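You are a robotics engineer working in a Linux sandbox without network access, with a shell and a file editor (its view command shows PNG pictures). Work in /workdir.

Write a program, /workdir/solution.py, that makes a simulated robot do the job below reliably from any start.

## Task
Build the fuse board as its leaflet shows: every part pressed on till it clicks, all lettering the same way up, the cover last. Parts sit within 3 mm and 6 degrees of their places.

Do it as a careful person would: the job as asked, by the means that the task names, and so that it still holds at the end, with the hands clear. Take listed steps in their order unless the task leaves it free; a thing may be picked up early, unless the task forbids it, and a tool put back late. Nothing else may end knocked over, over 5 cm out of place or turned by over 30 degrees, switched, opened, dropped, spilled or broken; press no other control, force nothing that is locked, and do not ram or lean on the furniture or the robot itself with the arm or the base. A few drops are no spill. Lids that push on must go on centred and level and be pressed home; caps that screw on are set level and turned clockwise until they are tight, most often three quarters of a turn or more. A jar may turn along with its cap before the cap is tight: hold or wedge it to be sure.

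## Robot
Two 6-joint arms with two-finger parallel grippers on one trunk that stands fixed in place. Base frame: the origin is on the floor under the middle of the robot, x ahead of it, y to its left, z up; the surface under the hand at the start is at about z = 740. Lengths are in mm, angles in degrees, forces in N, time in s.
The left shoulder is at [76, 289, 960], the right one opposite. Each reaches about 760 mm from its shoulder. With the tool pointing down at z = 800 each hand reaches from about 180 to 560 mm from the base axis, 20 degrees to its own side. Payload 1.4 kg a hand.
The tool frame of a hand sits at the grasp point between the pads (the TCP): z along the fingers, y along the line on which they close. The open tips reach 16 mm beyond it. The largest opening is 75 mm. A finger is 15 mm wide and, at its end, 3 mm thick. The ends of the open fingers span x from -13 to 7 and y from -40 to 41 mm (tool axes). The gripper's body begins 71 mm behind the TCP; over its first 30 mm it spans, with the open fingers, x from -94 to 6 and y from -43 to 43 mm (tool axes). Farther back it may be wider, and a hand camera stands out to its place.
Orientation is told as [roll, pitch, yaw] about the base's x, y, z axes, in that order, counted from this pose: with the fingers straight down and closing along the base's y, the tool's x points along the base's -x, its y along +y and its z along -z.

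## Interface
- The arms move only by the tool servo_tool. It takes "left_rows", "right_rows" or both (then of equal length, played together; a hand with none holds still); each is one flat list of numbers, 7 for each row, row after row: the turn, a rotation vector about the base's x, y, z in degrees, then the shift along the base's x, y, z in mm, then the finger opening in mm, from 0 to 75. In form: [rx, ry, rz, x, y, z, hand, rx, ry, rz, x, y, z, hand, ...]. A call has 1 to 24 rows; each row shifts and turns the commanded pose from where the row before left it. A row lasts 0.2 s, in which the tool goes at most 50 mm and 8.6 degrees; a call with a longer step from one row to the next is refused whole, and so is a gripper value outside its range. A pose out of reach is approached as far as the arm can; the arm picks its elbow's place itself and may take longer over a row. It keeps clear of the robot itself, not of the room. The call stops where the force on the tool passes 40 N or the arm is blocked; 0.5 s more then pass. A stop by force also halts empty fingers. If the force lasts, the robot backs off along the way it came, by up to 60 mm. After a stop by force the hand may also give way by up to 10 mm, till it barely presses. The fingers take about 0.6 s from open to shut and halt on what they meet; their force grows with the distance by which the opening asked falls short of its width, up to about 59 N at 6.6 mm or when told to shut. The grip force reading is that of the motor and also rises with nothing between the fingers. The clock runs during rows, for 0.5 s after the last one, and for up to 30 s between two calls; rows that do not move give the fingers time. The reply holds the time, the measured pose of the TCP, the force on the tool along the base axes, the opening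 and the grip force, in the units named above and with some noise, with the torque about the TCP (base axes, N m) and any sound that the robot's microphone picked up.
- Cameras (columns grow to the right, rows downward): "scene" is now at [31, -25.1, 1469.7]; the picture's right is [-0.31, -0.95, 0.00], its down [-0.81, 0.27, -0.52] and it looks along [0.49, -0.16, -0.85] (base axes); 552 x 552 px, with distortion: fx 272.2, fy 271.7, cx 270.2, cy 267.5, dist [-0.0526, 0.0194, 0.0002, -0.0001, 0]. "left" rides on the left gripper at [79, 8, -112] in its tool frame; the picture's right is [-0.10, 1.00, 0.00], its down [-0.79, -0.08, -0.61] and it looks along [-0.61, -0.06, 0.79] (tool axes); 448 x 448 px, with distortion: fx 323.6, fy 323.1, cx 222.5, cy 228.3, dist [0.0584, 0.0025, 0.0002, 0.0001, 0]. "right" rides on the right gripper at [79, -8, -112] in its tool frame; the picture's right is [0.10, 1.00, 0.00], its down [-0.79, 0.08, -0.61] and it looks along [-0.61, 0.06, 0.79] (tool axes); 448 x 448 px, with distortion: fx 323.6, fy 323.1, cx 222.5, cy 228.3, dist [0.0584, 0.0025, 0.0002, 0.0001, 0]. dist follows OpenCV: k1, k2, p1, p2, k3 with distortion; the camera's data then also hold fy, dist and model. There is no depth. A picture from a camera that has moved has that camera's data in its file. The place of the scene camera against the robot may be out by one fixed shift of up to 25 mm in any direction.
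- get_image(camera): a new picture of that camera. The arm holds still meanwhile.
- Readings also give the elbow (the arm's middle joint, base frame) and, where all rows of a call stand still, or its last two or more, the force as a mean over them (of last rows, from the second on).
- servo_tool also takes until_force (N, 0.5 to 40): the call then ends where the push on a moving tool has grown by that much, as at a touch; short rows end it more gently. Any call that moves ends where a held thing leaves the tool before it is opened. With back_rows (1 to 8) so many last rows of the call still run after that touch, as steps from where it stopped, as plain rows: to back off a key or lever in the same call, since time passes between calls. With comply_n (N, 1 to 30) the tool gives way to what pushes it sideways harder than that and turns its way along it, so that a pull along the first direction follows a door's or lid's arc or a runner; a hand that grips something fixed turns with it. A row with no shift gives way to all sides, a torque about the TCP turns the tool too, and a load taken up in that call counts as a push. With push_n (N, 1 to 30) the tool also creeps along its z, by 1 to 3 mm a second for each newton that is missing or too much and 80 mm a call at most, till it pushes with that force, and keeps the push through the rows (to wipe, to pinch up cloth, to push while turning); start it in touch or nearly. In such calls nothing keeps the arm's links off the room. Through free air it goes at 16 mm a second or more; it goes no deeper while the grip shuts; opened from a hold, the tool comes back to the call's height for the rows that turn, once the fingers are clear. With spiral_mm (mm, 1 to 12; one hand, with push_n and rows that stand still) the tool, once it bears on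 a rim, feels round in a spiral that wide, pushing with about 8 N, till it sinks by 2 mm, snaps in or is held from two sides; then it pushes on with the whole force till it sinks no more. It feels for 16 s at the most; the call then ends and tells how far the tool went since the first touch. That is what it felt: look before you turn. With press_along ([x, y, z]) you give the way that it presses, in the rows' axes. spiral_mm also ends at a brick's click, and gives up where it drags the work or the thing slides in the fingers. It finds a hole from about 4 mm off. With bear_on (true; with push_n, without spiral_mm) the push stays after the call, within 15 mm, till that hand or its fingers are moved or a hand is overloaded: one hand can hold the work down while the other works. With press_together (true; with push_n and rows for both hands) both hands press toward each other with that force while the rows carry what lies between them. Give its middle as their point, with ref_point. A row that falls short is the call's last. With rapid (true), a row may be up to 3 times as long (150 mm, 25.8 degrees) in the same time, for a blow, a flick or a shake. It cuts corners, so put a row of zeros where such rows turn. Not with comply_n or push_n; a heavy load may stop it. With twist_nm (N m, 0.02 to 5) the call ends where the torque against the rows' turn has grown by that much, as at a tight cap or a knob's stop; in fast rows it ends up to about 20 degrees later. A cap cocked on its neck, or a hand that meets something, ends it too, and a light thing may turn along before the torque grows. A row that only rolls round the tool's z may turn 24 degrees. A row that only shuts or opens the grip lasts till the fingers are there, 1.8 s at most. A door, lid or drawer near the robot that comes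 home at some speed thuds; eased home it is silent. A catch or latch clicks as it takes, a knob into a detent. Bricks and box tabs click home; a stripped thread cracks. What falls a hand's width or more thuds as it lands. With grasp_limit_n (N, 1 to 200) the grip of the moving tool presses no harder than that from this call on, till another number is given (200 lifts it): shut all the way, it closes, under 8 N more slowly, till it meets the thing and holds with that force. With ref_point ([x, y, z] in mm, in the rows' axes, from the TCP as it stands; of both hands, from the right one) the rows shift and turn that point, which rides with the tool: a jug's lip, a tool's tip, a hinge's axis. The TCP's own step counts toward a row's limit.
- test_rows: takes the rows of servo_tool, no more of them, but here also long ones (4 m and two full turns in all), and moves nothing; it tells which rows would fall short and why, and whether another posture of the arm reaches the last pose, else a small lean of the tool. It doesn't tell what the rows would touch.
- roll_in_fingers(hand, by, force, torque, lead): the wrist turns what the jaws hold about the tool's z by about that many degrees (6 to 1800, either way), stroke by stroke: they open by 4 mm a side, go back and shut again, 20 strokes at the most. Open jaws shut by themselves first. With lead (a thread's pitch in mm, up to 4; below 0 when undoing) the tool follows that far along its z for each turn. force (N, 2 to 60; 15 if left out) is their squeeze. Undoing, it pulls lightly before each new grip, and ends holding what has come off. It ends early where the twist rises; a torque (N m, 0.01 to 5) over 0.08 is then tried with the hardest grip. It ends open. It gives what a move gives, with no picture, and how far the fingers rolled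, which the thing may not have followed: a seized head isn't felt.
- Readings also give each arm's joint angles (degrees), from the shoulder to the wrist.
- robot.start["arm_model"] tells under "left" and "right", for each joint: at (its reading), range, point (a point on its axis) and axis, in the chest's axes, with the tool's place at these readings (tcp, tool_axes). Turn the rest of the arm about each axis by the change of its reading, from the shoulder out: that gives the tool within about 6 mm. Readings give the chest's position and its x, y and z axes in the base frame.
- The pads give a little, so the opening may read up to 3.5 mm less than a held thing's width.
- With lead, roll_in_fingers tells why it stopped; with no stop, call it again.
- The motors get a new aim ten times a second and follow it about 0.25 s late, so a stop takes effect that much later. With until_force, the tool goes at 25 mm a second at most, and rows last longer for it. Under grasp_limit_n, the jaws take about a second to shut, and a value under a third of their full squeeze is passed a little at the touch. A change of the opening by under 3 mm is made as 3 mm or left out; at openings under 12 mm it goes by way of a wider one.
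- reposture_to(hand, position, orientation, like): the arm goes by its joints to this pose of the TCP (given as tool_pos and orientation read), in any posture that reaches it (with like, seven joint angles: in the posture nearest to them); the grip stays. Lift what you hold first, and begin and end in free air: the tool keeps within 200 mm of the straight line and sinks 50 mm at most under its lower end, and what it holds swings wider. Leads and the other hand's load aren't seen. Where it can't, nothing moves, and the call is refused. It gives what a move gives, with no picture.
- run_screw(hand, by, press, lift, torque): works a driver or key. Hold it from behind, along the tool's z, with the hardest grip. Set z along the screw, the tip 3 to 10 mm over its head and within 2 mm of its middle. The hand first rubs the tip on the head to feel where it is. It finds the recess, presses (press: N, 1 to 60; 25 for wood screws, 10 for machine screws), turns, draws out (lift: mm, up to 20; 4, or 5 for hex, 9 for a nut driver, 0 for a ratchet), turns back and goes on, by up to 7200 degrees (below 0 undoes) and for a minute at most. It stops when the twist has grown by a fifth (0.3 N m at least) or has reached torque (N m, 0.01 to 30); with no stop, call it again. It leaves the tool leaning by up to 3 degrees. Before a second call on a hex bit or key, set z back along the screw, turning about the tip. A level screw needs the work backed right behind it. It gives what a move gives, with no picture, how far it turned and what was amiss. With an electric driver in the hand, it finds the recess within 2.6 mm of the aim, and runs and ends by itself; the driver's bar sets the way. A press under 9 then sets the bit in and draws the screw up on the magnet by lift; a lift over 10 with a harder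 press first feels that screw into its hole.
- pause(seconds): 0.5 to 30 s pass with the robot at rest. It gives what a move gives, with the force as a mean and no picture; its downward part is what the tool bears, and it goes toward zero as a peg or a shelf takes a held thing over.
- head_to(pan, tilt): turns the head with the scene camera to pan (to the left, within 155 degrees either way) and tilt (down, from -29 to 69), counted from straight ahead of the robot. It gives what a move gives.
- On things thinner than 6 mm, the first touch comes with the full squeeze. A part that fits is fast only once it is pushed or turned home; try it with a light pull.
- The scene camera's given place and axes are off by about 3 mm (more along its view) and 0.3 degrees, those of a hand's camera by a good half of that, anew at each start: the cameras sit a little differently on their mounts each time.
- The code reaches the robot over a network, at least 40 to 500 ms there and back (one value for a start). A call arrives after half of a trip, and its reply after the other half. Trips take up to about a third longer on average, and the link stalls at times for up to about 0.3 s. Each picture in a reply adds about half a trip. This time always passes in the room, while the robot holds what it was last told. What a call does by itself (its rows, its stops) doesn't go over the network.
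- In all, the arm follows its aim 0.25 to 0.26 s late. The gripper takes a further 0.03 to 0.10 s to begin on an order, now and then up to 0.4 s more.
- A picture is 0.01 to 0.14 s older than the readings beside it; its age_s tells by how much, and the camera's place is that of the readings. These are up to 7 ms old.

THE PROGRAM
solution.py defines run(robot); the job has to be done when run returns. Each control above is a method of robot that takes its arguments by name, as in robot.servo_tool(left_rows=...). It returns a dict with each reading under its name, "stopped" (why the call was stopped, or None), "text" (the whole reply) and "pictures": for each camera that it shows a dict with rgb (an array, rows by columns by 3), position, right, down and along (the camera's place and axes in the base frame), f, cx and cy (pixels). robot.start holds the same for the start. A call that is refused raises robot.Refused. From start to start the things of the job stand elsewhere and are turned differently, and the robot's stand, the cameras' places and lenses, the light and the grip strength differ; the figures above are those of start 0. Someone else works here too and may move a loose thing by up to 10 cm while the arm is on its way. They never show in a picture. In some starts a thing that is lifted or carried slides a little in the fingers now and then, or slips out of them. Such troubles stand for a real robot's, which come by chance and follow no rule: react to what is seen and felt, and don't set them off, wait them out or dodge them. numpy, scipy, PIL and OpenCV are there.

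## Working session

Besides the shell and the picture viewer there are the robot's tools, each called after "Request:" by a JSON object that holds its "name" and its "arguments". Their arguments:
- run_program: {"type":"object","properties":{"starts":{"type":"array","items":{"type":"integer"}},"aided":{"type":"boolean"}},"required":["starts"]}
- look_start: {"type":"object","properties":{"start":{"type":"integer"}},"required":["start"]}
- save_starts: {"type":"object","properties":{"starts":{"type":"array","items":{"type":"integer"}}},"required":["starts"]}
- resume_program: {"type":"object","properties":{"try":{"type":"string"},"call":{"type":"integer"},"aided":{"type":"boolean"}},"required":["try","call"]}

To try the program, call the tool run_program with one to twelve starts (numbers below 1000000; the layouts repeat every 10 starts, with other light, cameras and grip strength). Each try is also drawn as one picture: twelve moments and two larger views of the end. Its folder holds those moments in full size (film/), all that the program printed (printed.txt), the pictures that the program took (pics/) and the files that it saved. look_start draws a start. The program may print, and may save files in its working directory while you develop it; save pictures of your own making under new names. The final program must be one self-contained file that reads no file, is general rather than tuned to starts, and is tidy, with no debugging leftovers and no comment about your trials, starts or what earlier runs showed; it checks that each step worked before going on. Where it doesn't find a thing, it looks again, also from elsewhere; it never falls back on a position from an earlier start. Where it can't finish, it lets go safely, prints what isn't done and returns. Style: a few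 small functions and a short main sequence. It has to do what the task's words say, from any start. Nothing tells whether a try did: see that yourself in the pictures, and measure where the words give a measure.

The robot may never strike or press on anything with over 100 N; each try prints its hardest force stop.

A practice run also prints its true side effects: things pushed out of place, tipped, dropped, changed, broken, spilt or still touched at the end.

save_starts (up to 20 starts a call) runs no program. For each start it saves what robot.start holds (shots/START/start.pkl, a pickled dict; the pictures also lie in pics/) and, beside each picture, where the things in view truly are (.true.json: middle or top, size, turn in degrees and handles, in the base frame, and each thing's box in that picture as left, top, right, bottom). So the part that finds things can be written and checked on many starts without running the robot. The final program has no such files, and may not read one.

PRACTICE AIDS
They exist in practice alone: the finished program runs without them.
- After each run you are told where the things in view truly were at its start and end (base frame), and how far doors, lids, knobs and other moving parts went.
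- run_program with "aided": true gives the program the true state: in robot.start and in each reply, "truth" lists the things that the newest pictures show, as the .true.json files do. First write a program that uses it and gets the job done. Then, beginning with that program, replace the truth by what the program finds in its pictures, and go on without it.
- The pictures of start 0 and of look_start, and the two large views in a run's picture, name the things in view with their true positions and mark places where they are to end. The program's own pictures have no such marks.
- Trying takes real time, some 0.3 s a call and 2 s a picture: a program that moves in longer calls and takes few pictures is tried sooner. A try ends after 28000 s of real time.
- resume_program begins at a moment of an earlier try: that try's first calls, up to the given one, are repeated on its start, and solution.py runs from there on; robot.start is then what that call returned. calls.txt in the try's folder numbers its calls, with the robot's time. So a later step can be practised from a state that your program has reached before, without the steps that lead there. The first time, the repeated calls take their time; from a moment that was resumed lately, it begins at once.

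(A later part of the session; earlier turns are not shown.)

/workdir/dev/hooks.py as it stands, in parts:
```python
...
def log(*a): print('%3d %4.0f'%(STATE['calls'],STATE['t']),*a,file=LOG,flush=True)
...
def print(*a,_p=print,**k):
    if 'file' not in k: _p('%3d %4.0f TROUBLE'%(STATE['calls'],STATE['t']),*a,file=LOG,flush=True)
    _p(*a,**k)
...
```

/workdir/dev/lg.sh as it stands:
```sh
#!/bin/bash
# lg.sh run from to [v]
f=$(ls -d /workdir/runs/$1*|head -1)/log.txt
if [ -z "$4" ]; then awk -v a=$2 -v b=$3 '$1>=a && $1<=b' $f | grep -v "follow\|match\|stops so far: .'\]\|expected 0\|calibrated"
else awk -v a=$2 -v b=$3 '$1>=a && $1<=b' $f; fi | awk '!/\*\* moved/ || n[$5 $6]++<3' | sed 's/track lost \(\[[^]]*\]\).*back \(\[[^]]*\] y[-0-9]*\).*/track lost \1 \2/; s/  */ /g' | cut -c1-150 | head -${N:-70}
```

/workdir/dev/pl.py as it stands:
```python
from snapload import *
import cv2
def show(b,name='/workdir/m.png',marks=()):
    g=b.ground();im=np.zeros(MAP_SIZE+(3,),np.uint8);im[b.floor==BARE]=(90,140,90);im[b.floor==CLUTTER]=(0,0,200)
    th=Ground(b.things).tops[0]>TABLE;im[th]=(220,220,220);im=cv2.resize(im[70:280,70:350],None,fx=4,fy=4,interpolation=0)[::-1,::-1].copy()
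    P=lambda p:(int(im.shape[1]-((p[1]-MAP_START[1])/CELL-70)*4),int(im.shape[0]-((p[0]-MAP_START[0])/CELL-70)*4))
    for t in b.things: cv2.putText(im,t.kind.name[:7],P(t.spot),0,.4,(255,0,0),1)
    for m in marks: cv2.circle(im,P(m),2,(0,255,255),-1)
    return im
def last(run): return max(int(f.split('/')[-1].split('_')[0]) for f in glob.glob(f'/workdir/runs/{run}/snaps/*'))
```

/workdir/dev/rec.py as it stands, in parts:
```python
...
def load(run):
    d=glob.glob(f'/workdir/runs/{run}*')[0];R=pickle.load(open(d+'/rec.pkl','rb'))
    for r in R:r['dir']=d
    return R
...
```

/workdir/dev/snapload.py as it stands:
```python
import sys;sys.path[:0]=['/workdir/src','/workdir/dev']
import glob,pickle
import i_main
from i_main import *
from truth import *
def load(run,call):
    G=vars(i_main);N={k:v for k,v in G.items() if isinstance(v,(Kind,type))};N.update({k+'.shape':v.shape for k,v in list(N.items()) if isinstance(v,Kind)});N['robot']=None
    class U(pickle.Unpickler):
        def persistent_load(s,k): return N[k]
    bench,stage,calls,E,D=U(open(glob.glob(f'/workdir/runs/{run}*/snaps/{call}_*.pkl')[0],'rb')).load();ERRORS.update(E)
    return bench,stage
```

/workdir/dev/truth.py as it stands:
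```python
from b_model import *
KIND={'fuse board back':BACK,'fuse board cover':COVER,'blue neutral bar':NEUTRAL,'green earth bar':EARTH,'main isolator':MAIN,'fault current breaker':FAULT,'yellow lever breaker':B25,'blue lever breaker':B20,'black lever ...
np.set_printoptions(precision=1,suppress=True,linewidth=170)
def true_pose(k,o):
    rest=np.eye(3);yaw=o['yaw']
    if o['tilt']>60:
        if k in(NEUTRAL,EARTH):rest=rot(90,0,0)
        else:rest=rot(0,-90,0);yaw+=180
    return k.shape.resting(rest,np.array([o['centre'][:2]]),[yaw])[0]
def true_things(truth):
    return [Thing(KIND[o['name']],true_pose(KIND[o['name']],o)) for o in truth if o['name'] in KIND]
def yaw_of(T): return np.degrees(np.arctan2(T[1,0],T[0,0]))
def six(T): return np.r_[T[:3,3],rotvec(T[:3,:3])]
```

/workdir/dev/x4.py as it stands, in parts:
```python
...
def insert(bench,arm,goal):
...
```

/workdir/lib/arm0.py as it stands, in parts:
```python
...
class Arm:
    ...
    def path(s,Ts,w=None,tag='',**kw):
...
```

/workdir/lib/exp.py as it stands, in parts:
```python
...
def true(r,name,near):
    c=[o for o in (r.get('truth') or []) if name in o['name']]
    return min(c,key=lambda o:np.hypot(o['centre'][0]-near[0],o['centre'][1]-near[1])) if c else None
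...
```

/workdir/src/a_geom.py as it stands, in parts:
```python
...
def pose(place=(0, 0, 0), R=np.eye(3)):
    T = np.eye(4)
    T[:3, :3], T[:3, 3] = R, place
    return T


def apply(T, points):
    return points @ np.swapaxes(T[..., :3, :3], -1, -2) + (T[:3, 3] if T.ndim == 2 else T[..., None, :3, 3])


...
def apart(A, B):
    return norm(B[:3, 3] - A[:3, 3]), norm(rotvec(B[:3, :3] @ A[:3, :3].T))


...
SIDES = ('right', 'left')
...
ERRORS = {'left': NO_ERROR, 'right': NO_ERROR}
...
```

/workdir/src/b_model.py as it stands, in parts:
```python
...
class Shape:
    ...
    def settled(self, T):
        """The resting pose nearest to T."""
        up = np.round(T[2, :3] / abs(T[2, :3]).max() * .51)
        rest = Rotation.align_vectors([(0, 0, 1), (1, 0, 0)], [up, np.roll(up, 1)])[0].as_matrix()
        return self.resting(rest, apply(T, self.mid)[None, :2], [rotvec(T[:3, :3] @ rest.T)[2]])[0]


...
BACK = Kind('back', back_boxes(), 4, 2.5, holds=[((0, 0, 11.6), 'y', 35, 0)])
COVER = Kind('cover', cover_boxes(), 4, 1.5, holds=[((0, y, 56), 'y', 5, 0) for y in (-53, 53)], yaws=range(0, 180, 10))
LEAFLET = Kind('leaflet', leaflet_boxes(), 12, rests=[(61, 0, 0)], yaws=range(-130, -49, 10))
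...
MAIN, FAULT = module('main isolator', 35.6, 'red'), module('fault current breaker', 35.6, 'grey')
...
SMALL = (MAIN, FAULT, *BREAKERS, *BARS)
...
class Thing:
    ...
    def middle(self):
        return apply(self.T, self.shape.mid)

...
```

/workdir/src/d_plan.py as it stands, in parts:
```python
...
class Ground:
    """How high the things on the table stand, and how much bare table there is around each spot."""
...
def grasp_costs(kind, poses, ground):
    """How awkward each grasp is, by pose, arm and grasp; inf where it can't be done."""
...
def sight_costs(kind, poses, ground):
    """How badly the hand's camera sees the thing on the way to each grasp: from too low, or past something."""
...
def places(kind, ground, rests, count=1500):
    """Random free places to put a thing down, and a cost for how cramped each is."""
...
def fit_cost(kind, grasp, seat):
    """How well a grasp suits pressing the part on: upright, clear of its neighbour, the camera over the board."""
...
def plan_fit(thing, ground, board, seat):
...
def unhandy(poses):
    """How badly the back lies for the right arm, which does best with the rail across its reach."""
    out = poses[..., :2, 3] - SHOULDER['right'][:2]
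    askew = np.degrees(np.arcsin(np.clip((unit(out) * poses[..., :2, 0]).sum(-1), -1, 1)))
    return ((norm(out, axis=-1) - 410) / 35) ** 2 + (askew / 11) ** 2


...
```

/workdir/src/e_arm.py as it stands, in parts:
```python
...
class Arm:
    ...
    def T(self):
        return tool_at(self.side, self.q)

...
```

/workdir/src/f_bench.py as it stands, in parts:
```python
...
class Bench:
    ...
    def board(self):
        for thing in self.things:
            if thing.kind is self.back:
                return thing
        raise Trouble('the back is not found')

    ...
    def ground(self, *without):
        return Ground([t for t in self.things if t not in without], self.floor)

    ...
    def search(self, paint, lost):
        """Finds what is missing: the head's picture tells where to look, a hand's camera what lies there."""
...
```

```bash
cd /workdir; cat dev/rec.py; N=12 dev/lg.sh 039_start46 626 629 v;  N=12 dev/lg.sh 039_start46 1276 1282 v
```

```text
from show import *
from d_find import *
from PIL import Image
def load(run):
    d=glob.glob(f'/workdir/runs/{run}*')[0];R=pickle.load(open(d+'/rec.pkl','rb'))
    for r in R:r['dir']=d
    return R
def board_shape(n):
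    boxes=BACK.shape.boxes
    for kind,seat in STEPS:
        if len(boxes)>=n:break
        boxes=boxes+shifted(kind.shape.boxes,seat)
    return Shape(boxes,3)
_S={}
def shape_of(name):
    if name not in _S: _S[name]=board_shape(int(name[5:])) if name.startswith('board') else [k for k in (BACK,COVER,LEAFLET,*SMALL) if k.name==name][0].shape
    return _S[name]
def view(r):
    calls=[int(l.split()[0]) for l in open(r['dir']+'/calls.txt') if 'get_image' in l]
    files=sorted([f[:-5] for f in glob.glob(r['dir']+'/pics/*.json') if '/000_' not in f and 'true' not in f],key=lambda f:int(f.split('/')[-1].split('_')[0]))
    f=files[calls.index(r['pic'][0]-('/021' in r['dir']))-len(calls)];p=json.load(open(f+'.json'));p['rgb']=np.array(Image.open(f+'.png').convert('RGB'))
    fix=r.get('fix',np.eye(4));v=View(p);v.T=fix@v.T
    if r['tool'] is not None: v.hide_hand(r['tool'],r['width'])
    return v
def at(R,n): return [r for r in R if r['pic'][0]==n]
def shown(r,k=3,crop=480,T=None,plain=False):
    v=view(r);items=[(shape_of(r['shape']),r['T'] if T is None else T)]+[(shape_of(s),U,(0,255,255)) for s,U in r['others']]
    if plain:
        c=v.project(items[0][1],items[0][0].mid);return draw(v,[],k,crop,at=c,text='%d'%r['pic'][0])
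    return draw(v,items,k,crop,'%d %s %.2f'%(r['pic'][0],r['shape'],r['score']),mask=True,at=v.project(items[0][1],items[0][0].mid))
def raw(run,call):
    d=glob.glob(f'/workdir/runs/{run}*')[0];return view(dict(dir=d,pic=(call,),tool=None,width=75))
if __name__=='__main__':
    R=load(sys.argv[1]);k=float(sys.argv[2]);ims=[]
    for a in sys.argv[3:]:
        r=at(R,abs(int(a)))[-1];ims.append(shown(r,k,plain=a[0]=='-'))
    sheet(ims,3)
626 1214 match board60 0.64 [-1.4 -0.2 -1.3 -0.5 -0.3 -0.2] pic 626
626 1214 match fault current breaker 0.49 [ 0.4 0. -0.1 -0.1 0. 0. ] pic 626
626 1214 off [ 4.8 0.9 25.8] [485.0, -153.0] y-104 t0) fault(-31.0,0.5,30 y0 t1)
628 1221 follow 24 0 r fault err [ 5. 1.5 15.7] [ 0.15 -1.57 -0.75 0.76 0.66 0.02] F [-6.1, -3.3, 3.1]
629 1221 match board60 0.61 [-1.2 3.9 0.2 0.5 0.3 0.1] pic 629
629 1221 match fault current breaker 0.37 [ 0.3 0.5 -0. -0. -0.4 -0. ] pic 629
629 1221 match fault current breaker 0.38 [ 2.6 1.5 -4. 0.1 -1.3 0.1] pic 629
629 1221 off [ 1.5 -0.9 5.3] [486.0, -153.0] y-104 t0) fault(-35.9,-0.7,6 y0 t1)
1276 2426 match board95 0.13 [ 1.4 -5.2 1.2 -0.4 -0.9 -2.3] pic 1276
1276 2426 match board95 0.48 [ 0.2 -3.9 -3.5 -0.4 0.5 -12.1] pic 1276
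1276 2426 match green breaker 0.42 [-0.7 0.2 0.1 0.1 -0.6 0.1] pic 1276
1276 2426 match green breaker 0.42 [-0.8 0.2 -0. 0. -0.5 0.1] pic 1276
1276 2426 off [ 1.8 0.6 94. ] [501.0, -145.0] y-106 t0) green(65.5,0.1,99 y12 t1)
1277 2428 follow 4 1 r green err [ 1. 2.4 -2.3] [ 0.22 0.61 -0.41 -0.01 -0.22 -0.06] F [9.5, 1.4, 0.1]
1278 2430 follow 7 1 r green err [ 0. 1.9 -0.3] [ 0.24 0.1 -0.09 0.01 -0.06 0.16] F [-1.1, 0.3, 1.7]
1279 2430 match board95 0.53 [ 0.6 -0.1 0.1 0.1 -0.1 -0.1] pic 1279
1279 2430 match green breaker 0.40 [ 0.1 -0.2 -0.1 -0.8 1.2 0. ] pic 1279
1279 2430 match green breaker 0.42 [ 0.3 -0.3 -1.3 -0.2 6.3 1. ] pic 1279
1279 2430 off [-4.1 -1.3 25.7] [501.0, -145.0] y-106 t0) green(67.7,-0.3,30 y0 t1)
1281 2437 follow 24 0 r green err [ 5.6 1.5 12.7] [ 0.1 -1.81 0.08 -0.35 0.07 -0.02] F [-5.0, -1.1, 5.9]
```

```bash
cd /workdir/dev; python3 rec.py 039_start46 2.2 626 629 -629 1276 1279 -1279; tail -8 show.py
```

```text
def view_of(e): return View(e['pic'],e.get('tool'),e.get('width',75))
def old_views(run):
    L=pickle.load(open(f'/workdir/runs/{run}/log.pkl','rb'));out=[]
    for e in L:
        if 'pic' in e and e['cam']!='scene':
            s=e['cam'];T=pose(e['r'][s+'_tool_pos'],Rotation.from_euler('xyz',e['r'][s+'_orientation'],degrees=True).as_matrix()@DOWN)
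            v=View(e['pic'],T,e['r'][s+'_width']);v.e=e;v.tool=T;out.append(v)
    return out
```

View /workdir/m.png

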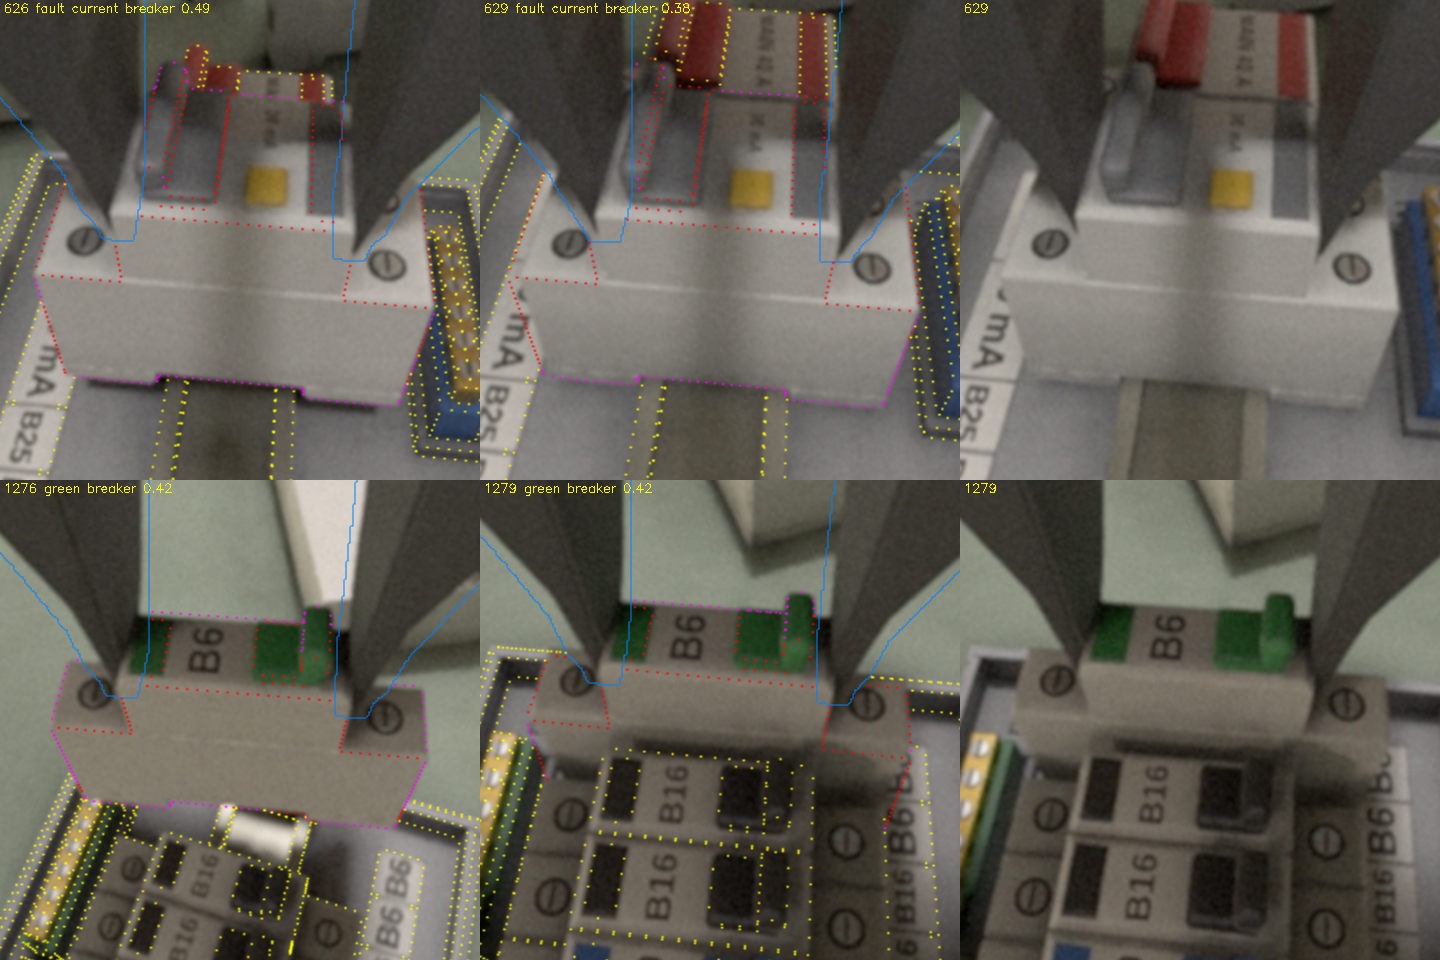

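```bash
cd /workdir; cat > /tmp/a.py <<'E'
import sys;sys.path.insert(0,'/workdir/dev')
from pl import *
run='039_start31';b,_=load(run,last(run))
print(b.steps[0][0].name,b.board.T[:3,3],yaw_of(b.board.T),unhandy(b.board.T))
t=[t for t in b.things if t.kind is b.steps[0][0]][0];g=b.ground(t);kind=t.kind
print(t.middle,yaw_of(t.T),t.T[2,:3])
start=(grasp_costs(kind,t.T[None],g)+sight_costs(kind,t.T[None],g))[0]
def ls(c,n=8):
    for k in np.argsort(c,None)[:n]:
        a,i=np.unravel_index(k,c.shape)
        if np.isfinite(c[a,i]): print('   ',SIDES[a],kind.grasps[i].axis,kind.grasps[i].angle,kind.grasps[i].cost,i,'%.1f'%c[a,i])
ls(start)
seat=b.steps[0][1];goals=np.array([b.board.T@pose(seat)])
costs=grasp_costs(kind,goals,Ground())+[fit_cost(kind,G,np.array(seat)) for G in kind.grasps];print('end');ls(costs[0])
spots,cr=places(kind,g,kind.rests);st=grasp_costs(kind,spots,g);print(len(spots))
print('putdown',np.isfinite(st+start).any((1,2)).sum(),'take',np.isfinite(st+costs[0]).any((1,2)).sum())
print(plan_fit(t,g,b.board,seat).cost)
cv2.imwrite('m.png',show(b))
E
python3 /tmp/a.py; grep -c . runs/039_start31/log.txt; grep "PICK\|PUT\|TROUBLE\|INSERT" runs/039_start31/log.txt | cut -c1-120 | head -24
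```

```text
blue neutral bar [ 406.  -212.3  740. ] -90.00000000000001 3.9706014282554127
[ 297.8 -104.   746. ] 40.73670802588995 [ 0. -1.  0.]
    right x -112.5 1 92 2.4
    right x -90.0 0 16 2.4
    right x -67.5 0 23 2.4
    left x -67.5 0 23 2.4
    right x -105.0 1 94 2.6
    left x -75.0 1 103 2.7
    right x -75.0 1 103 2.7
    right x -82.5 0 18 2.9
end
    right x 0.0 1 122 1.0
    right x -7.5 1 120 1.4
    right x -15.0 1 118 2.7
    right x 7.5 1 124 4.6
    right x -22.5 1 116 4.9
1500
putdown 0 take 382
inf
311
 56  175 PICK blue neutral bar [ 495.1 -413.7] right x 90.0 lean 0
 65  197 PUT [ 317.9 -125.   746. ] yaw 12
 77  222 PICK blue neutral bar [ 322.4 -136.9] right x 45.0 lean 45
 83  239 TROUBLE the blue neutral bar is not where it should be
 93  263 PICK blue neutral bar [ 331.  -228.7] right x 105.0 lean 15
102  284 PUT [317.7 162.1 746. ] yaw -166
115  318 PICK blue neutral bar [314.5 170.8] left x 52.5 lean 38
124  339 PUT [ 319.3 -125.4  740. ] yaw 16
136  369 PICK blue neutral bar [ 319.8 -124.4] right x -7.5 lean 8
146  390 INSERT blue neutral bar q [16.8 64.9 51.8 56.6 92.4 16.8]
222  542 TROUBLE the back is not where it should be
222  542 PUT [ 319.8 -124.4  740. ] yaw 15
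238  580 PICK blue neutral bar [ 302.5 -117. ] right x 0.0 lean 0
242  590 TROUBLE the blue neutral bar is not as expected
246  600 TROUBLE no way is found to take the blue neutral bar
248  608 TROUBLE no way is found to take the blue neutral bar
250  616 TROUBLE no way is found to take the blue neutral bar
252  624 TROUBLE no way is found to take the blue neutral bar
254  632 TROUBLE no way is found to take the blue neutral bar
256  639 TROUBLE no way is found to take the blue neutral bar
256  639 TROUBLE Not fitted: blue neutral bar, green earth bar, main isolator, fault current breaker, yellow breaker, bl
256  639 TROUBLE calls 256 t 639.2 cpu 87
```

```bash
cd /workdir; cat > /tmp/a.py <<'E'
import sys;sys.path.insert(0,'/workdir/dev')
from pl import *
def ls(c,kind,n=5):
    for k in np.argsort(c,None)[:n]:
        a,i=np.unravel_index(k,c.shape)
        if np.isfinite(c[a,i]): print('   ',SIDES[a],kind.grasps[i].axis,kind.grasps[i].angle,kind.grasps[i].cost,i,'%.1f'%c[a,i])
for run in ('038_start30','039_start30'):
    cs=sorted(int(f.split('/')[-1].split('_')[0]) for f in glob.glob(f'runs/{run}/snaps/*'))
    b,_=load(run,cs[3] if run[2]=='8' else cs[-1]);print(run,b.steps[0][0].name,b.shift)
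    L=[t for t in b.things if t.kind is LEAFLET][0];print('leaflet',apply(L.T,np.array([(-210,0,0),(210,0,0),(0,300,0)])).ravel(),yaw_of(L.T))
    for t in b.things:
        if t.kind in (MAIN,FAULT):
            g=b.ground(t);print(t.kind.name,t.middle,yaw_of(t.T),t.T[2,:3])
            ls(grasp_costs(t.kind,t.T[None],g)[0],t.kind,3);print('  no leaflet');ls(grasp_costs(t.kind,t.T[None],b.ground(t,L))[0],t.kind,3)
R=pickle.load(open('runs/039_start30/rec.pkl','rb'))
for o in R[3]['truth']:
    if 'leaf' in o['name'] or 'main' in o['name'] or 'fault' in o['name']: print(o)
E
python3 /tmp/a.py; python3 - <<'E'
import json,glob
for s in (0,1,2,3):
    for o in json.load(open(glob.glob(f'/workdir/shots/{s}/pics/*scene*.true.json')[0])):
        if 'leaflet' in str(o): print(s,o)
E
```

```text
038_start30 blue neutral bar [ -5.8   3.4 -15.8]
leaflet [ 667.    27.5  740.   652.3 -392.2  740.   805.  -187.4 1002.4] -92.0
main isolator [ 587.5 -471.   757.8] 0.0 [1. 0. 0.]
  no leaflet
fault current breaker [ 592.  -359.7  757.8] 0.0 [1. 0. 0.]
  no leaflet
039_start30 main isolator [ -4.9   2.5 -17.5]
leaflet [ 674.1   29.6  740.   644.8 -389.3  740.   804.5 -190.  1002.4] -93.99999999999999
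main isolator [ 583.5 -466.9  757.8] 0.0 [1. 0. 0.]
  no leaflet
fault current breaker [ 589.3 -359.3  757.8] 0.0 [1. 0. 0.]
  no leaflet
{'name': 'main isolator', 'centre': [581.0, -471.0, 758.0], 'size': [36.0, 82.0, 76.0], 'yaw': -115.0, 'tilt': 90, 'foot_top_z': [740.0, 775.0]}
{'name': 'fault current breaker', 'centre': [586.0, -358.0, 758.0], 'size': [36.0, 82.0, 76.0], 'yaw': 96.0, 'tilt': 90, 'foot_top_z': [740.0, 775.0]}
{'name': 'fuse board leaflet', 'centre': [753.0, -192.0, 873.0], 'size': [420.0, 193.0, 265.0], 'yaw': -92.0, 'tilt': 0, 'foot_top_z': [740.0, 1005.0]}
```

```bash
cd /workdir; grep "PICK\|PUT" runs/038_start30/log.txt | cut -c1-100 | sed -n 1,22p; cat > /tmp/a.py <<'E'
import sys;sys.path.insert(0,'/workdir/dev')
from pl import *
def ls(c,kind,n=5):
    for k in np.argsort(c,None)[:n]:
        a,i=np.unravel_index(k,c.shape)
        if np.isfinite(c[a,i]): print('   ',SIDES[a],kind.grasps[i].axis,kind.grasps[i].angle,kind.grasps[i].cost,i,'%.1f'%c[a,i])
run='039_start30';b,_=load(run,last(run));print(ERRORS)
L=[t for t in b.things if t.kind is LEAFLET][0]
for t in b.things:
    if t.kind in (MAIN,FAULT):
        print(t.kind.name,t.T[:3,2])
        for nm,g in (('all',b.ground(t)),('nofloor',Ground([u for u in b.things if u is not t])),('noleaf',Ground([u for u in b.things if u not in(t,L)])),('none',Ground())):
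            print(nm);ls(grasp_costs(t.kind,t.T[None],g)[0],t.kind,3)
cv2.imwrite('m.png',show(b))
E
python3 /tmp/a.py
```

```text
 50  139 PICK back [ 455.4 -106.7] right y 0.0 lean 0
 59  154 PUT [ 452.3 -117.4  740. ] yaw -71
 71  175 PICK blue neutral bar [ 354.5 -249. ] left x 45.0 lean 45
 87  200 PUT [303.3 158.2 740. ] yaw 3
100  226 PICK blue neutral bar [305.1 157.2] right x -15.0 lean 15
139  286 PUT [305.1 157.2 740. ] yaw 3
152  309 PICK blue neutral bar [303.8 154.7] right x -15.0 lean 15
180  358 PICK green earth bar [ 473.3 -261.6] right x 75.0 lean 15
189  375 PUT [ 524.1 -299.2  746. ] yaw -147
200  391 PICK green earth bar [ 517.5 -286.2] right x 45.0 lean 45
209  409 PUT [ 329.  -225.4  740. ] yaw 33
222  435 PICK green earth bar [ 329.9 -224.2] right y 0.0 lean 0
231  452 PUT [ 330.3 -230.4  740. ] yaw -46
242  472 PICK green earth bar [ 334.  -229.7] right x -7.5 lean 8
283  536 PICK main isolator [ 587.5 -471. ] right z 60.0 lean 30
294  554 PUT [ 577.  -475.3  757.8] yaw 1
305  573 PICK main isolator [ 540.2 -480.1] right y 60.0 lean 30
314  591 PUT [ 327.5 -271.4  740. ] yaw 110
326  615 PICK main isolator [ 328.9 -267.6] right y 0.0 lean 0
358  668 PICK fault current breaker [ 588.6 -359.7] right y 67.5 lean 23
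374  692 PUT [ 543.6 -440.9  757.8] yaw -78
386  712 PICK fault current breaker [ 545.5 -401.2] right y 45.0 lean 45
{'left': array([-0. ,  0. ,  0.1,  3.7, -0.4,  1. , 15.6,  2. , -1.1]), 'right': array([ 0. ,  0.1, -0.1, -1.9,  0.9,  0.6, -8.6,  2. ,  3.3])}
main isolator [-0.4 -0.9  0. ]
all
nofloor
noleaf
none
    right z 60.0 2 225 2.7
    right z 52.5 2 223 3.1
    right z 45.0 2 221 3.7
fault current breaker [-0.1  1.   0. ]
all
nofloor
noleaf
none
    right z 120.0 2 253 2.7
    right z 127.5 2 255 3.1
    right z 135.0 2 257 3.7
```

View /workdir/m.png

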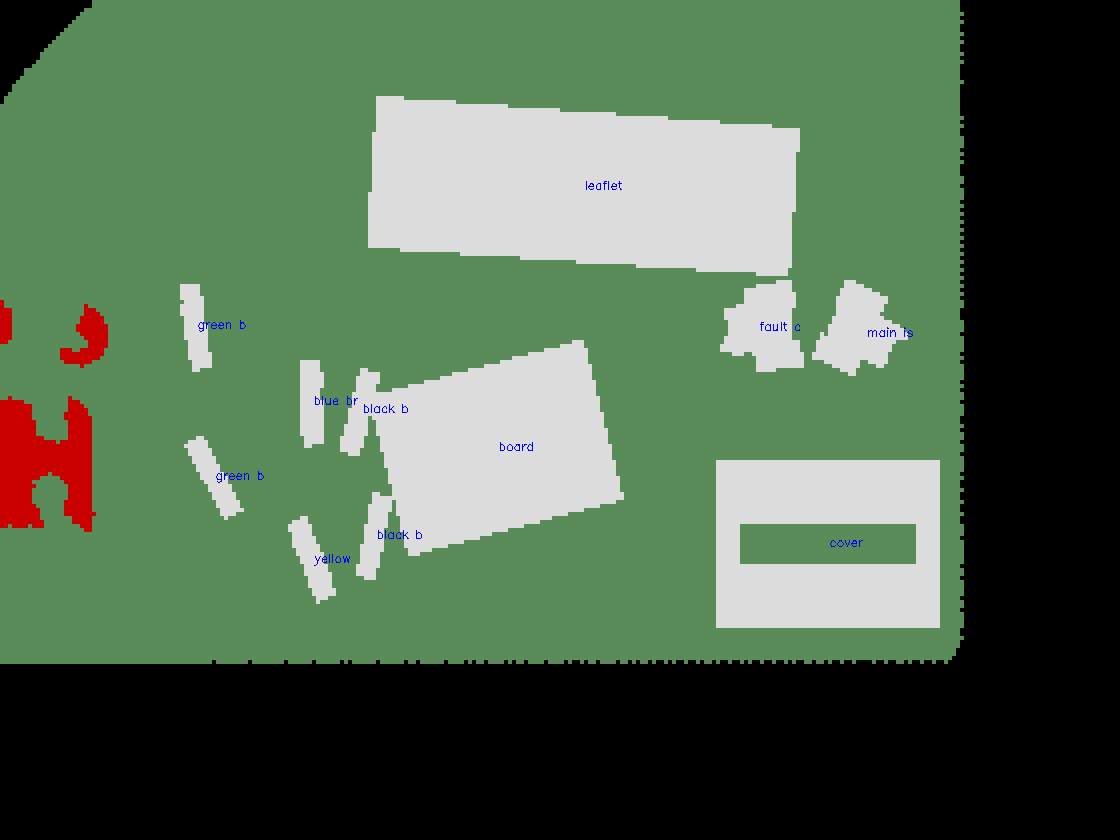

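```bash
cd /workdir; cat > /tmp/a.py <<'E'
import sys;sys.path.insert(0,'/workdir/dev')
from pl import *
run='039_start30';b,_=load(run,last(run))
for t in b.things:
    if t.kind in (MAIN,FAULT):
        print(t.kind.name,t.T[:3,2],t.T[:3,1]);c0=grasp_costs(t.kind,t.T[None],Ground())[0,0]
        C={u.kind.name[:5]:grasp_costs(t.kind,t.T[None],Ground([u]))[0,0] for u in b.things if u is not t and u.kind in (MAIN,FAULT,COVER,LEAFLET)}
        for i in np.flatnonzero(np.isfinite(c0)):
            g=t.kind.grasps[i];T=t.T@g.T
            print(' ',g.axis,g.angle,'tcp',T[:3,3],'x',T[:3,0],'%.1f'%c0[i],{k:'%.0f'%v[i] for k,v in C.items() if v[i]>c0[i]})
E
python3 /tmp/a.py
```

```text
main isolator [-0.4 -0.9  0. ] [-0.9  0.4  0. ]
  z 37.5 tcp [ 552.  -435.3  764.5] x [-0.6  0.2 -0.8] 4.3 {'cover': 'inf', 'fault': 'inf'}
  z 45.0 tcp [ 552.8 -435.7  765.6] x [-0.6  0.3 -0.7] 3.7 {'cover': 'inf', 'fault': 'inf'}
  z 52.5 tcp [ 553.8 -436.1  766.5] x [-0.7  0.3 -0.6] 3.1 {'cover': 'inf', 'fault': 'inf'}
  z 60.0 tcp [ 554.9 -436.6  767.3] x [-0.8  0.4 -0.5] 2.7 {'cover': 'inf', 'fault': 'inf'}
fault current breaker [-0.1  1.   0. ] [1.  0.1 0. ]
  z 120.0 tcp [ 553.1 -380.   767.3] x [-0.9 -0.1 -0.5] 2.7 {'cover': 'inf', 'main ': '16'}
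  z 127.5 tcp [ 551.9 -380.2  766.5] x [-0.8 -0.1 -0.6] 3.1 {'cover': 'inf', 'main ': '16'}
  z 135.0 tcp [ 550.9 -380.3  765.6] x [-0.7 -0.1 -0.7] 3.7 {'cover': 'inf', 'main ': '17'}
  z 142.5 tcp [ 549.9 -380.4  764.5] x [-0.6 -0.1 -0.8] 4.2 {'cover': 'inf', 'main ': '17'}
```

```bash
cd /workdir; python3 - <<'E'
import glob,re,numpy as np
for f in sorted(glob.glob('runs/03[0-9]*/log.txt')):
    out=[];last={}
    for l in open(f):
        m=re.search(r'(\d+) +\d+ +\*\* moved (.*?) \[(.*?)\] -> \[(.*?)\]',l)
        if m:
            a,b=(np.array(m.group(k).split(),float) for k in (3,4));d=np.linalg.norm(a[:2]-b[:2])
            if d>18 and abs(a[2]-b[2])<3 and a[2]<780 and m.group(2) not in last: last[m.group(2)]=1;out.append('%s %s %.0fmm %.0fdeg'%(m.group(1),m.group(2)[:16],d,b[3]-a[3]))
    if out: print(f.split('/')[1],out)
E
cat tplan.py | head -60
```

```text
036_start23 ['13 fuse board cover 81mm -3deg']
036_start29 ['75 fuse board back 30mm 0deg']
038_start34 ['94 black lever brea 91mm 52deg']
039_start31 ['221 fuse board back 34mm 3deg']
039_start37 ['196 fuse board back 34mm 2deg', '320 black lever brea 23mm 0deg']
039_start38 ['524 fuse board back 26mm -1deg']
039_start42 ['16 fuse board cover 61mm 1deg']
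039_start46 ['513 fuse board back 20mm 0deg']
import sys;sys.path[:0]=['/workdir/src','/workdir/dev']
import time
from i_main import *
from show import gathered,view_of,true_things,yaw_of,pickle
shifts=pickle.load(open('/workdir/dev/shifts.pkl','rb'))
def bench_of(s):
    e=gathered(s)[0];b=Bench.__new__(Bench);b.things=true_things(e['truth']);b.back=BACK
    v=view_of(e);v.T[:3,3]+=shifts[s];P=Paint(v)
    if not any(t.kind is LEAFLET for t in b.things): b.things.append(Thing(LEAFLET,find(P,LEAFLET)[1]))
    b.track(P);b.chart(P);return b
def check(b,m):
    g=m.grasp;U=backed(m.thing.T@g.T,75);n=''
    try:
        route(m.side,PARK[m.side],U,hand_points(g.opening),b.ground())
        if not m.final: route(m.side,lifted(m.side,m.thing.T@g.T,30)[-1],raised(m.goal@g.T,25),np.vstack([hand_points(0),apply(inv(g.T),m.thing.shape.rim)]),b.ground(m.thing))
    except Trouble as e: n=' NOROUTE'
    return n
if __name__=='__main__':
  for s in map(int,sys.argv[1:]):
    b=bench_of(20+s);board=b.board
    m=plan_back(board,b.ground(board))
    print('== layout',s,len(b.things),'unhandy %.1f'%unhandy(board.T),(m.goal[:2,3].round(),round(yaw_of(m.goal)),'%.1f'%unhandy(m.goal),check(b,m)) if m else '')
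    if m: board.T=m.goal
    for kind,seat in STEPS:
        line='';t0=time.time()
        for n in range(6):
            try: m=next_move(b,kind,seat)
            except Trouble as e: line+=' NONE';break
            g=m.grasp;t=m.thing;lean=lambda T:np.degrees(np.arccos(-(T@g.T)[2,2].clip(-1,1)))
            if n==0:line='%s %.1f:'%(t.spot.round(),m.cost)
            line+=' [%s%s %s%+.0f %.0f/%.0f%s%s]'%('' if t.kind is kind else t.kind.name[:5]+' ',m.side[0],g.axis,g.angle,lean(t.T),lean(m.goal),'' if m.final else ' to %d,%d'%tuple(m.goal[:2,3]),check(b,m))
            t.T=m.goal
            if m.final:break
        b.things.remove(t if t.kind is kind and t in b.things else [t for t in b.things if t.kind is kind][0]);board.shape=Shape(board.shape.boxes+shifted(kind.shape.boxes,seat),30)
        if n>1 or 'NO' in line or kind is COVER and n: print('  %-8s'%kind.name[:8],line,'%.1fs'%(time.time()-t0))
```

```bash
cd /workdir; cat > /tmp/a.py <<'E'
import sys;sys.path.insert(0,'/workdir/dev')
from snapload import *
K={k.name:k for k in (*SMALL,BACK,COVER)}
rows=[]
for f in sorted(glob.glob('runs/03[689]*/rec.pkl')):
    n=0
    for r in pickle.load(open(f,'rb')):
        if 'guess' in r or r['shape'] not in K: continue
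        k=K[r['shape']];t=Thing(k,r['T']);S=k.shape.settled(r['T']);dz=t.middle[2]-Thing(k,S).middle[2];n+=1
        ok=[o for o in r['truth'] if KIND.get(o['name']) is k and norm(np.array(o['centre'][:2])-t.spot)<25 and (o['tilt']>45)==(abs(r['T'][2,2])<.5)]
        rows.append((bool(ok),r['score'],dz,apart(S,r['T'])[1],n,k in SMALL))
        if k in SMALL and (not ok and r['score']>.4 or ok and r['score']<.42): print(f.split('/')[1],r['pic'][0],k.name,bool(ok),'%.2f dz %.0f tilt %.0f up %.1f'%(r['score'],dz,rows[-1][3],r['T'][2,2]),[o['name'][:9]+' t%d'%o['tilt'] for o in r['truth'] if norm(np.array(o['centre'][:2])-t.spot)<40])
R=np.array(rows,float);g=R[(R[:,0]==1)&(R[:,5]==1)]
for nm,s in (('early',g[:,4]<=6),('late',g[:,4]>6)): print(nm,s.sum(),'dz',np.percentile(g[s,2],[0,1,5,50,95,99,100]),'tilt',np.percentile(g[s,3],[50,95,99,100]),'score',np.percentile(g[s,1],[0,1,5,50])*100)
E
python3 /tmp/a.py | tail -32
```

```text
036_start27 657 green breaker False 0.69 dz 8 tilt 6 up -0.0 ['green lev t90']
036_start29 430 blue breaker True 0.38 dz 1 tilt 4 up 1.0 ['blue leve t0']
038_start32 147 green earth bar True 0.24 dz 3 tilt 1 up -0.0 ['green ear t90']
038_start33 171 green earth bar True 0.42 dz -1 tilt 2 up 1.0 ['green ear t0']
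038_start33 421 black breaker False 0.59 dz 27 tilt 4 up 1.0 ['black lev t0']
038_start37 469 black breaker True 0.35 dz -2 tilt 3 up 1.0 ['black lev t0']
038_start37 623 green breaker True 0.38 dz -3 tilt 1 up 1.0 ['green lev t0']
039_start37 773 fault current breaker False 0.69 dz -17 tilt 1 up -0.0 ['black lev t90']
039_start37 795 fault current breaker False 0.48 dz -3 tilt 4 up -0.0 []
039_start37 859 fault current breaker False 0.47 dz -5 tilt 3 up 0.0 []
039_start37 931 fault current breaker False 0.48 dz -6 tilt 3 up -0.0 []
039_start37 972 main isolator False 0.52 dz 15 tilt 4 up 0.0 ['main isol t0']
039_start37 1013 fault current breaker False 0.47 dz -6 tilt 1 up -0.0 []
039_start37 1048 fault current breaker False 0.48 dz -9 tilt 4 up -0.1 []
039_start37 1092 fault current breaker False 0.48 dz -9 tilt 4 up -0.1 []
039_start37 1133 fault current breaker False 0.48 dz -6 tilt 4 up -0.0 []
039_start37 1201 fault current breaker False 0.53 dz -18 tilt 2 up -0.0 ['black lev t90']
039_start37 1207 fault current breaker False 0.41 dz -1 tilt 1 up 0.0 []
039_start37 1241 fault current breaker False 0.46 dz -9 tilt 2 up -0.0 []
039_start37 1247 fault current breaker False 0.50 dz -6 tilt 2 up 0.0 []
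039_start37 1281 fault current breaker False 0.42 dz 3 tilt 1 up 0.0 []
039_start37 1287 fault current breaker False 0.51 dz -3 tilt 3 up 0.0 []
039_start37 1319 fault current breaker False 0.42 dz -14 tilt 2 up 0.0 []
039_start37 1326 fault current breaker False 0.49 dz -7 tilt 3 up -0.0 []
039_start37 1360 fault current breaker False 0.44 dz -9 tilt 2 up 0.0 []
039_start37 1367 fault current breaker False 0.47 dz -4 tilt 3 up 0.0 []
039_start38 291 green earth bar True 0.41 dz 1 tilt 1 up 1.0 ['green ear t0']
039_start38 383 green earth bar True 0.41 dz -1 tilt 0 up 1.0 ['green ear t0']
039_start43 271 green earth bar True 0.39 dz -2 tilt 2 up 1.0 ['green ear t0']
039_start43 493 fault current breaker False 0.51 dz -2 tilt 0 up 0.0 ['main isol t90']
early 104 dz [-8.3 -7.3 -5.8 -0.1  3.8  5.6 10.4] tilt [1.2 3.4 5.3 6. ] score [48.4 49.3 54.1 78.8]
late 724 dz [-11.8  -6.6  -3.7  -0.2   4.8  11.1  26. ] tilt [1.  4.2 6.6 8.4] score [24.4 41.8 46.4 63.9]
```

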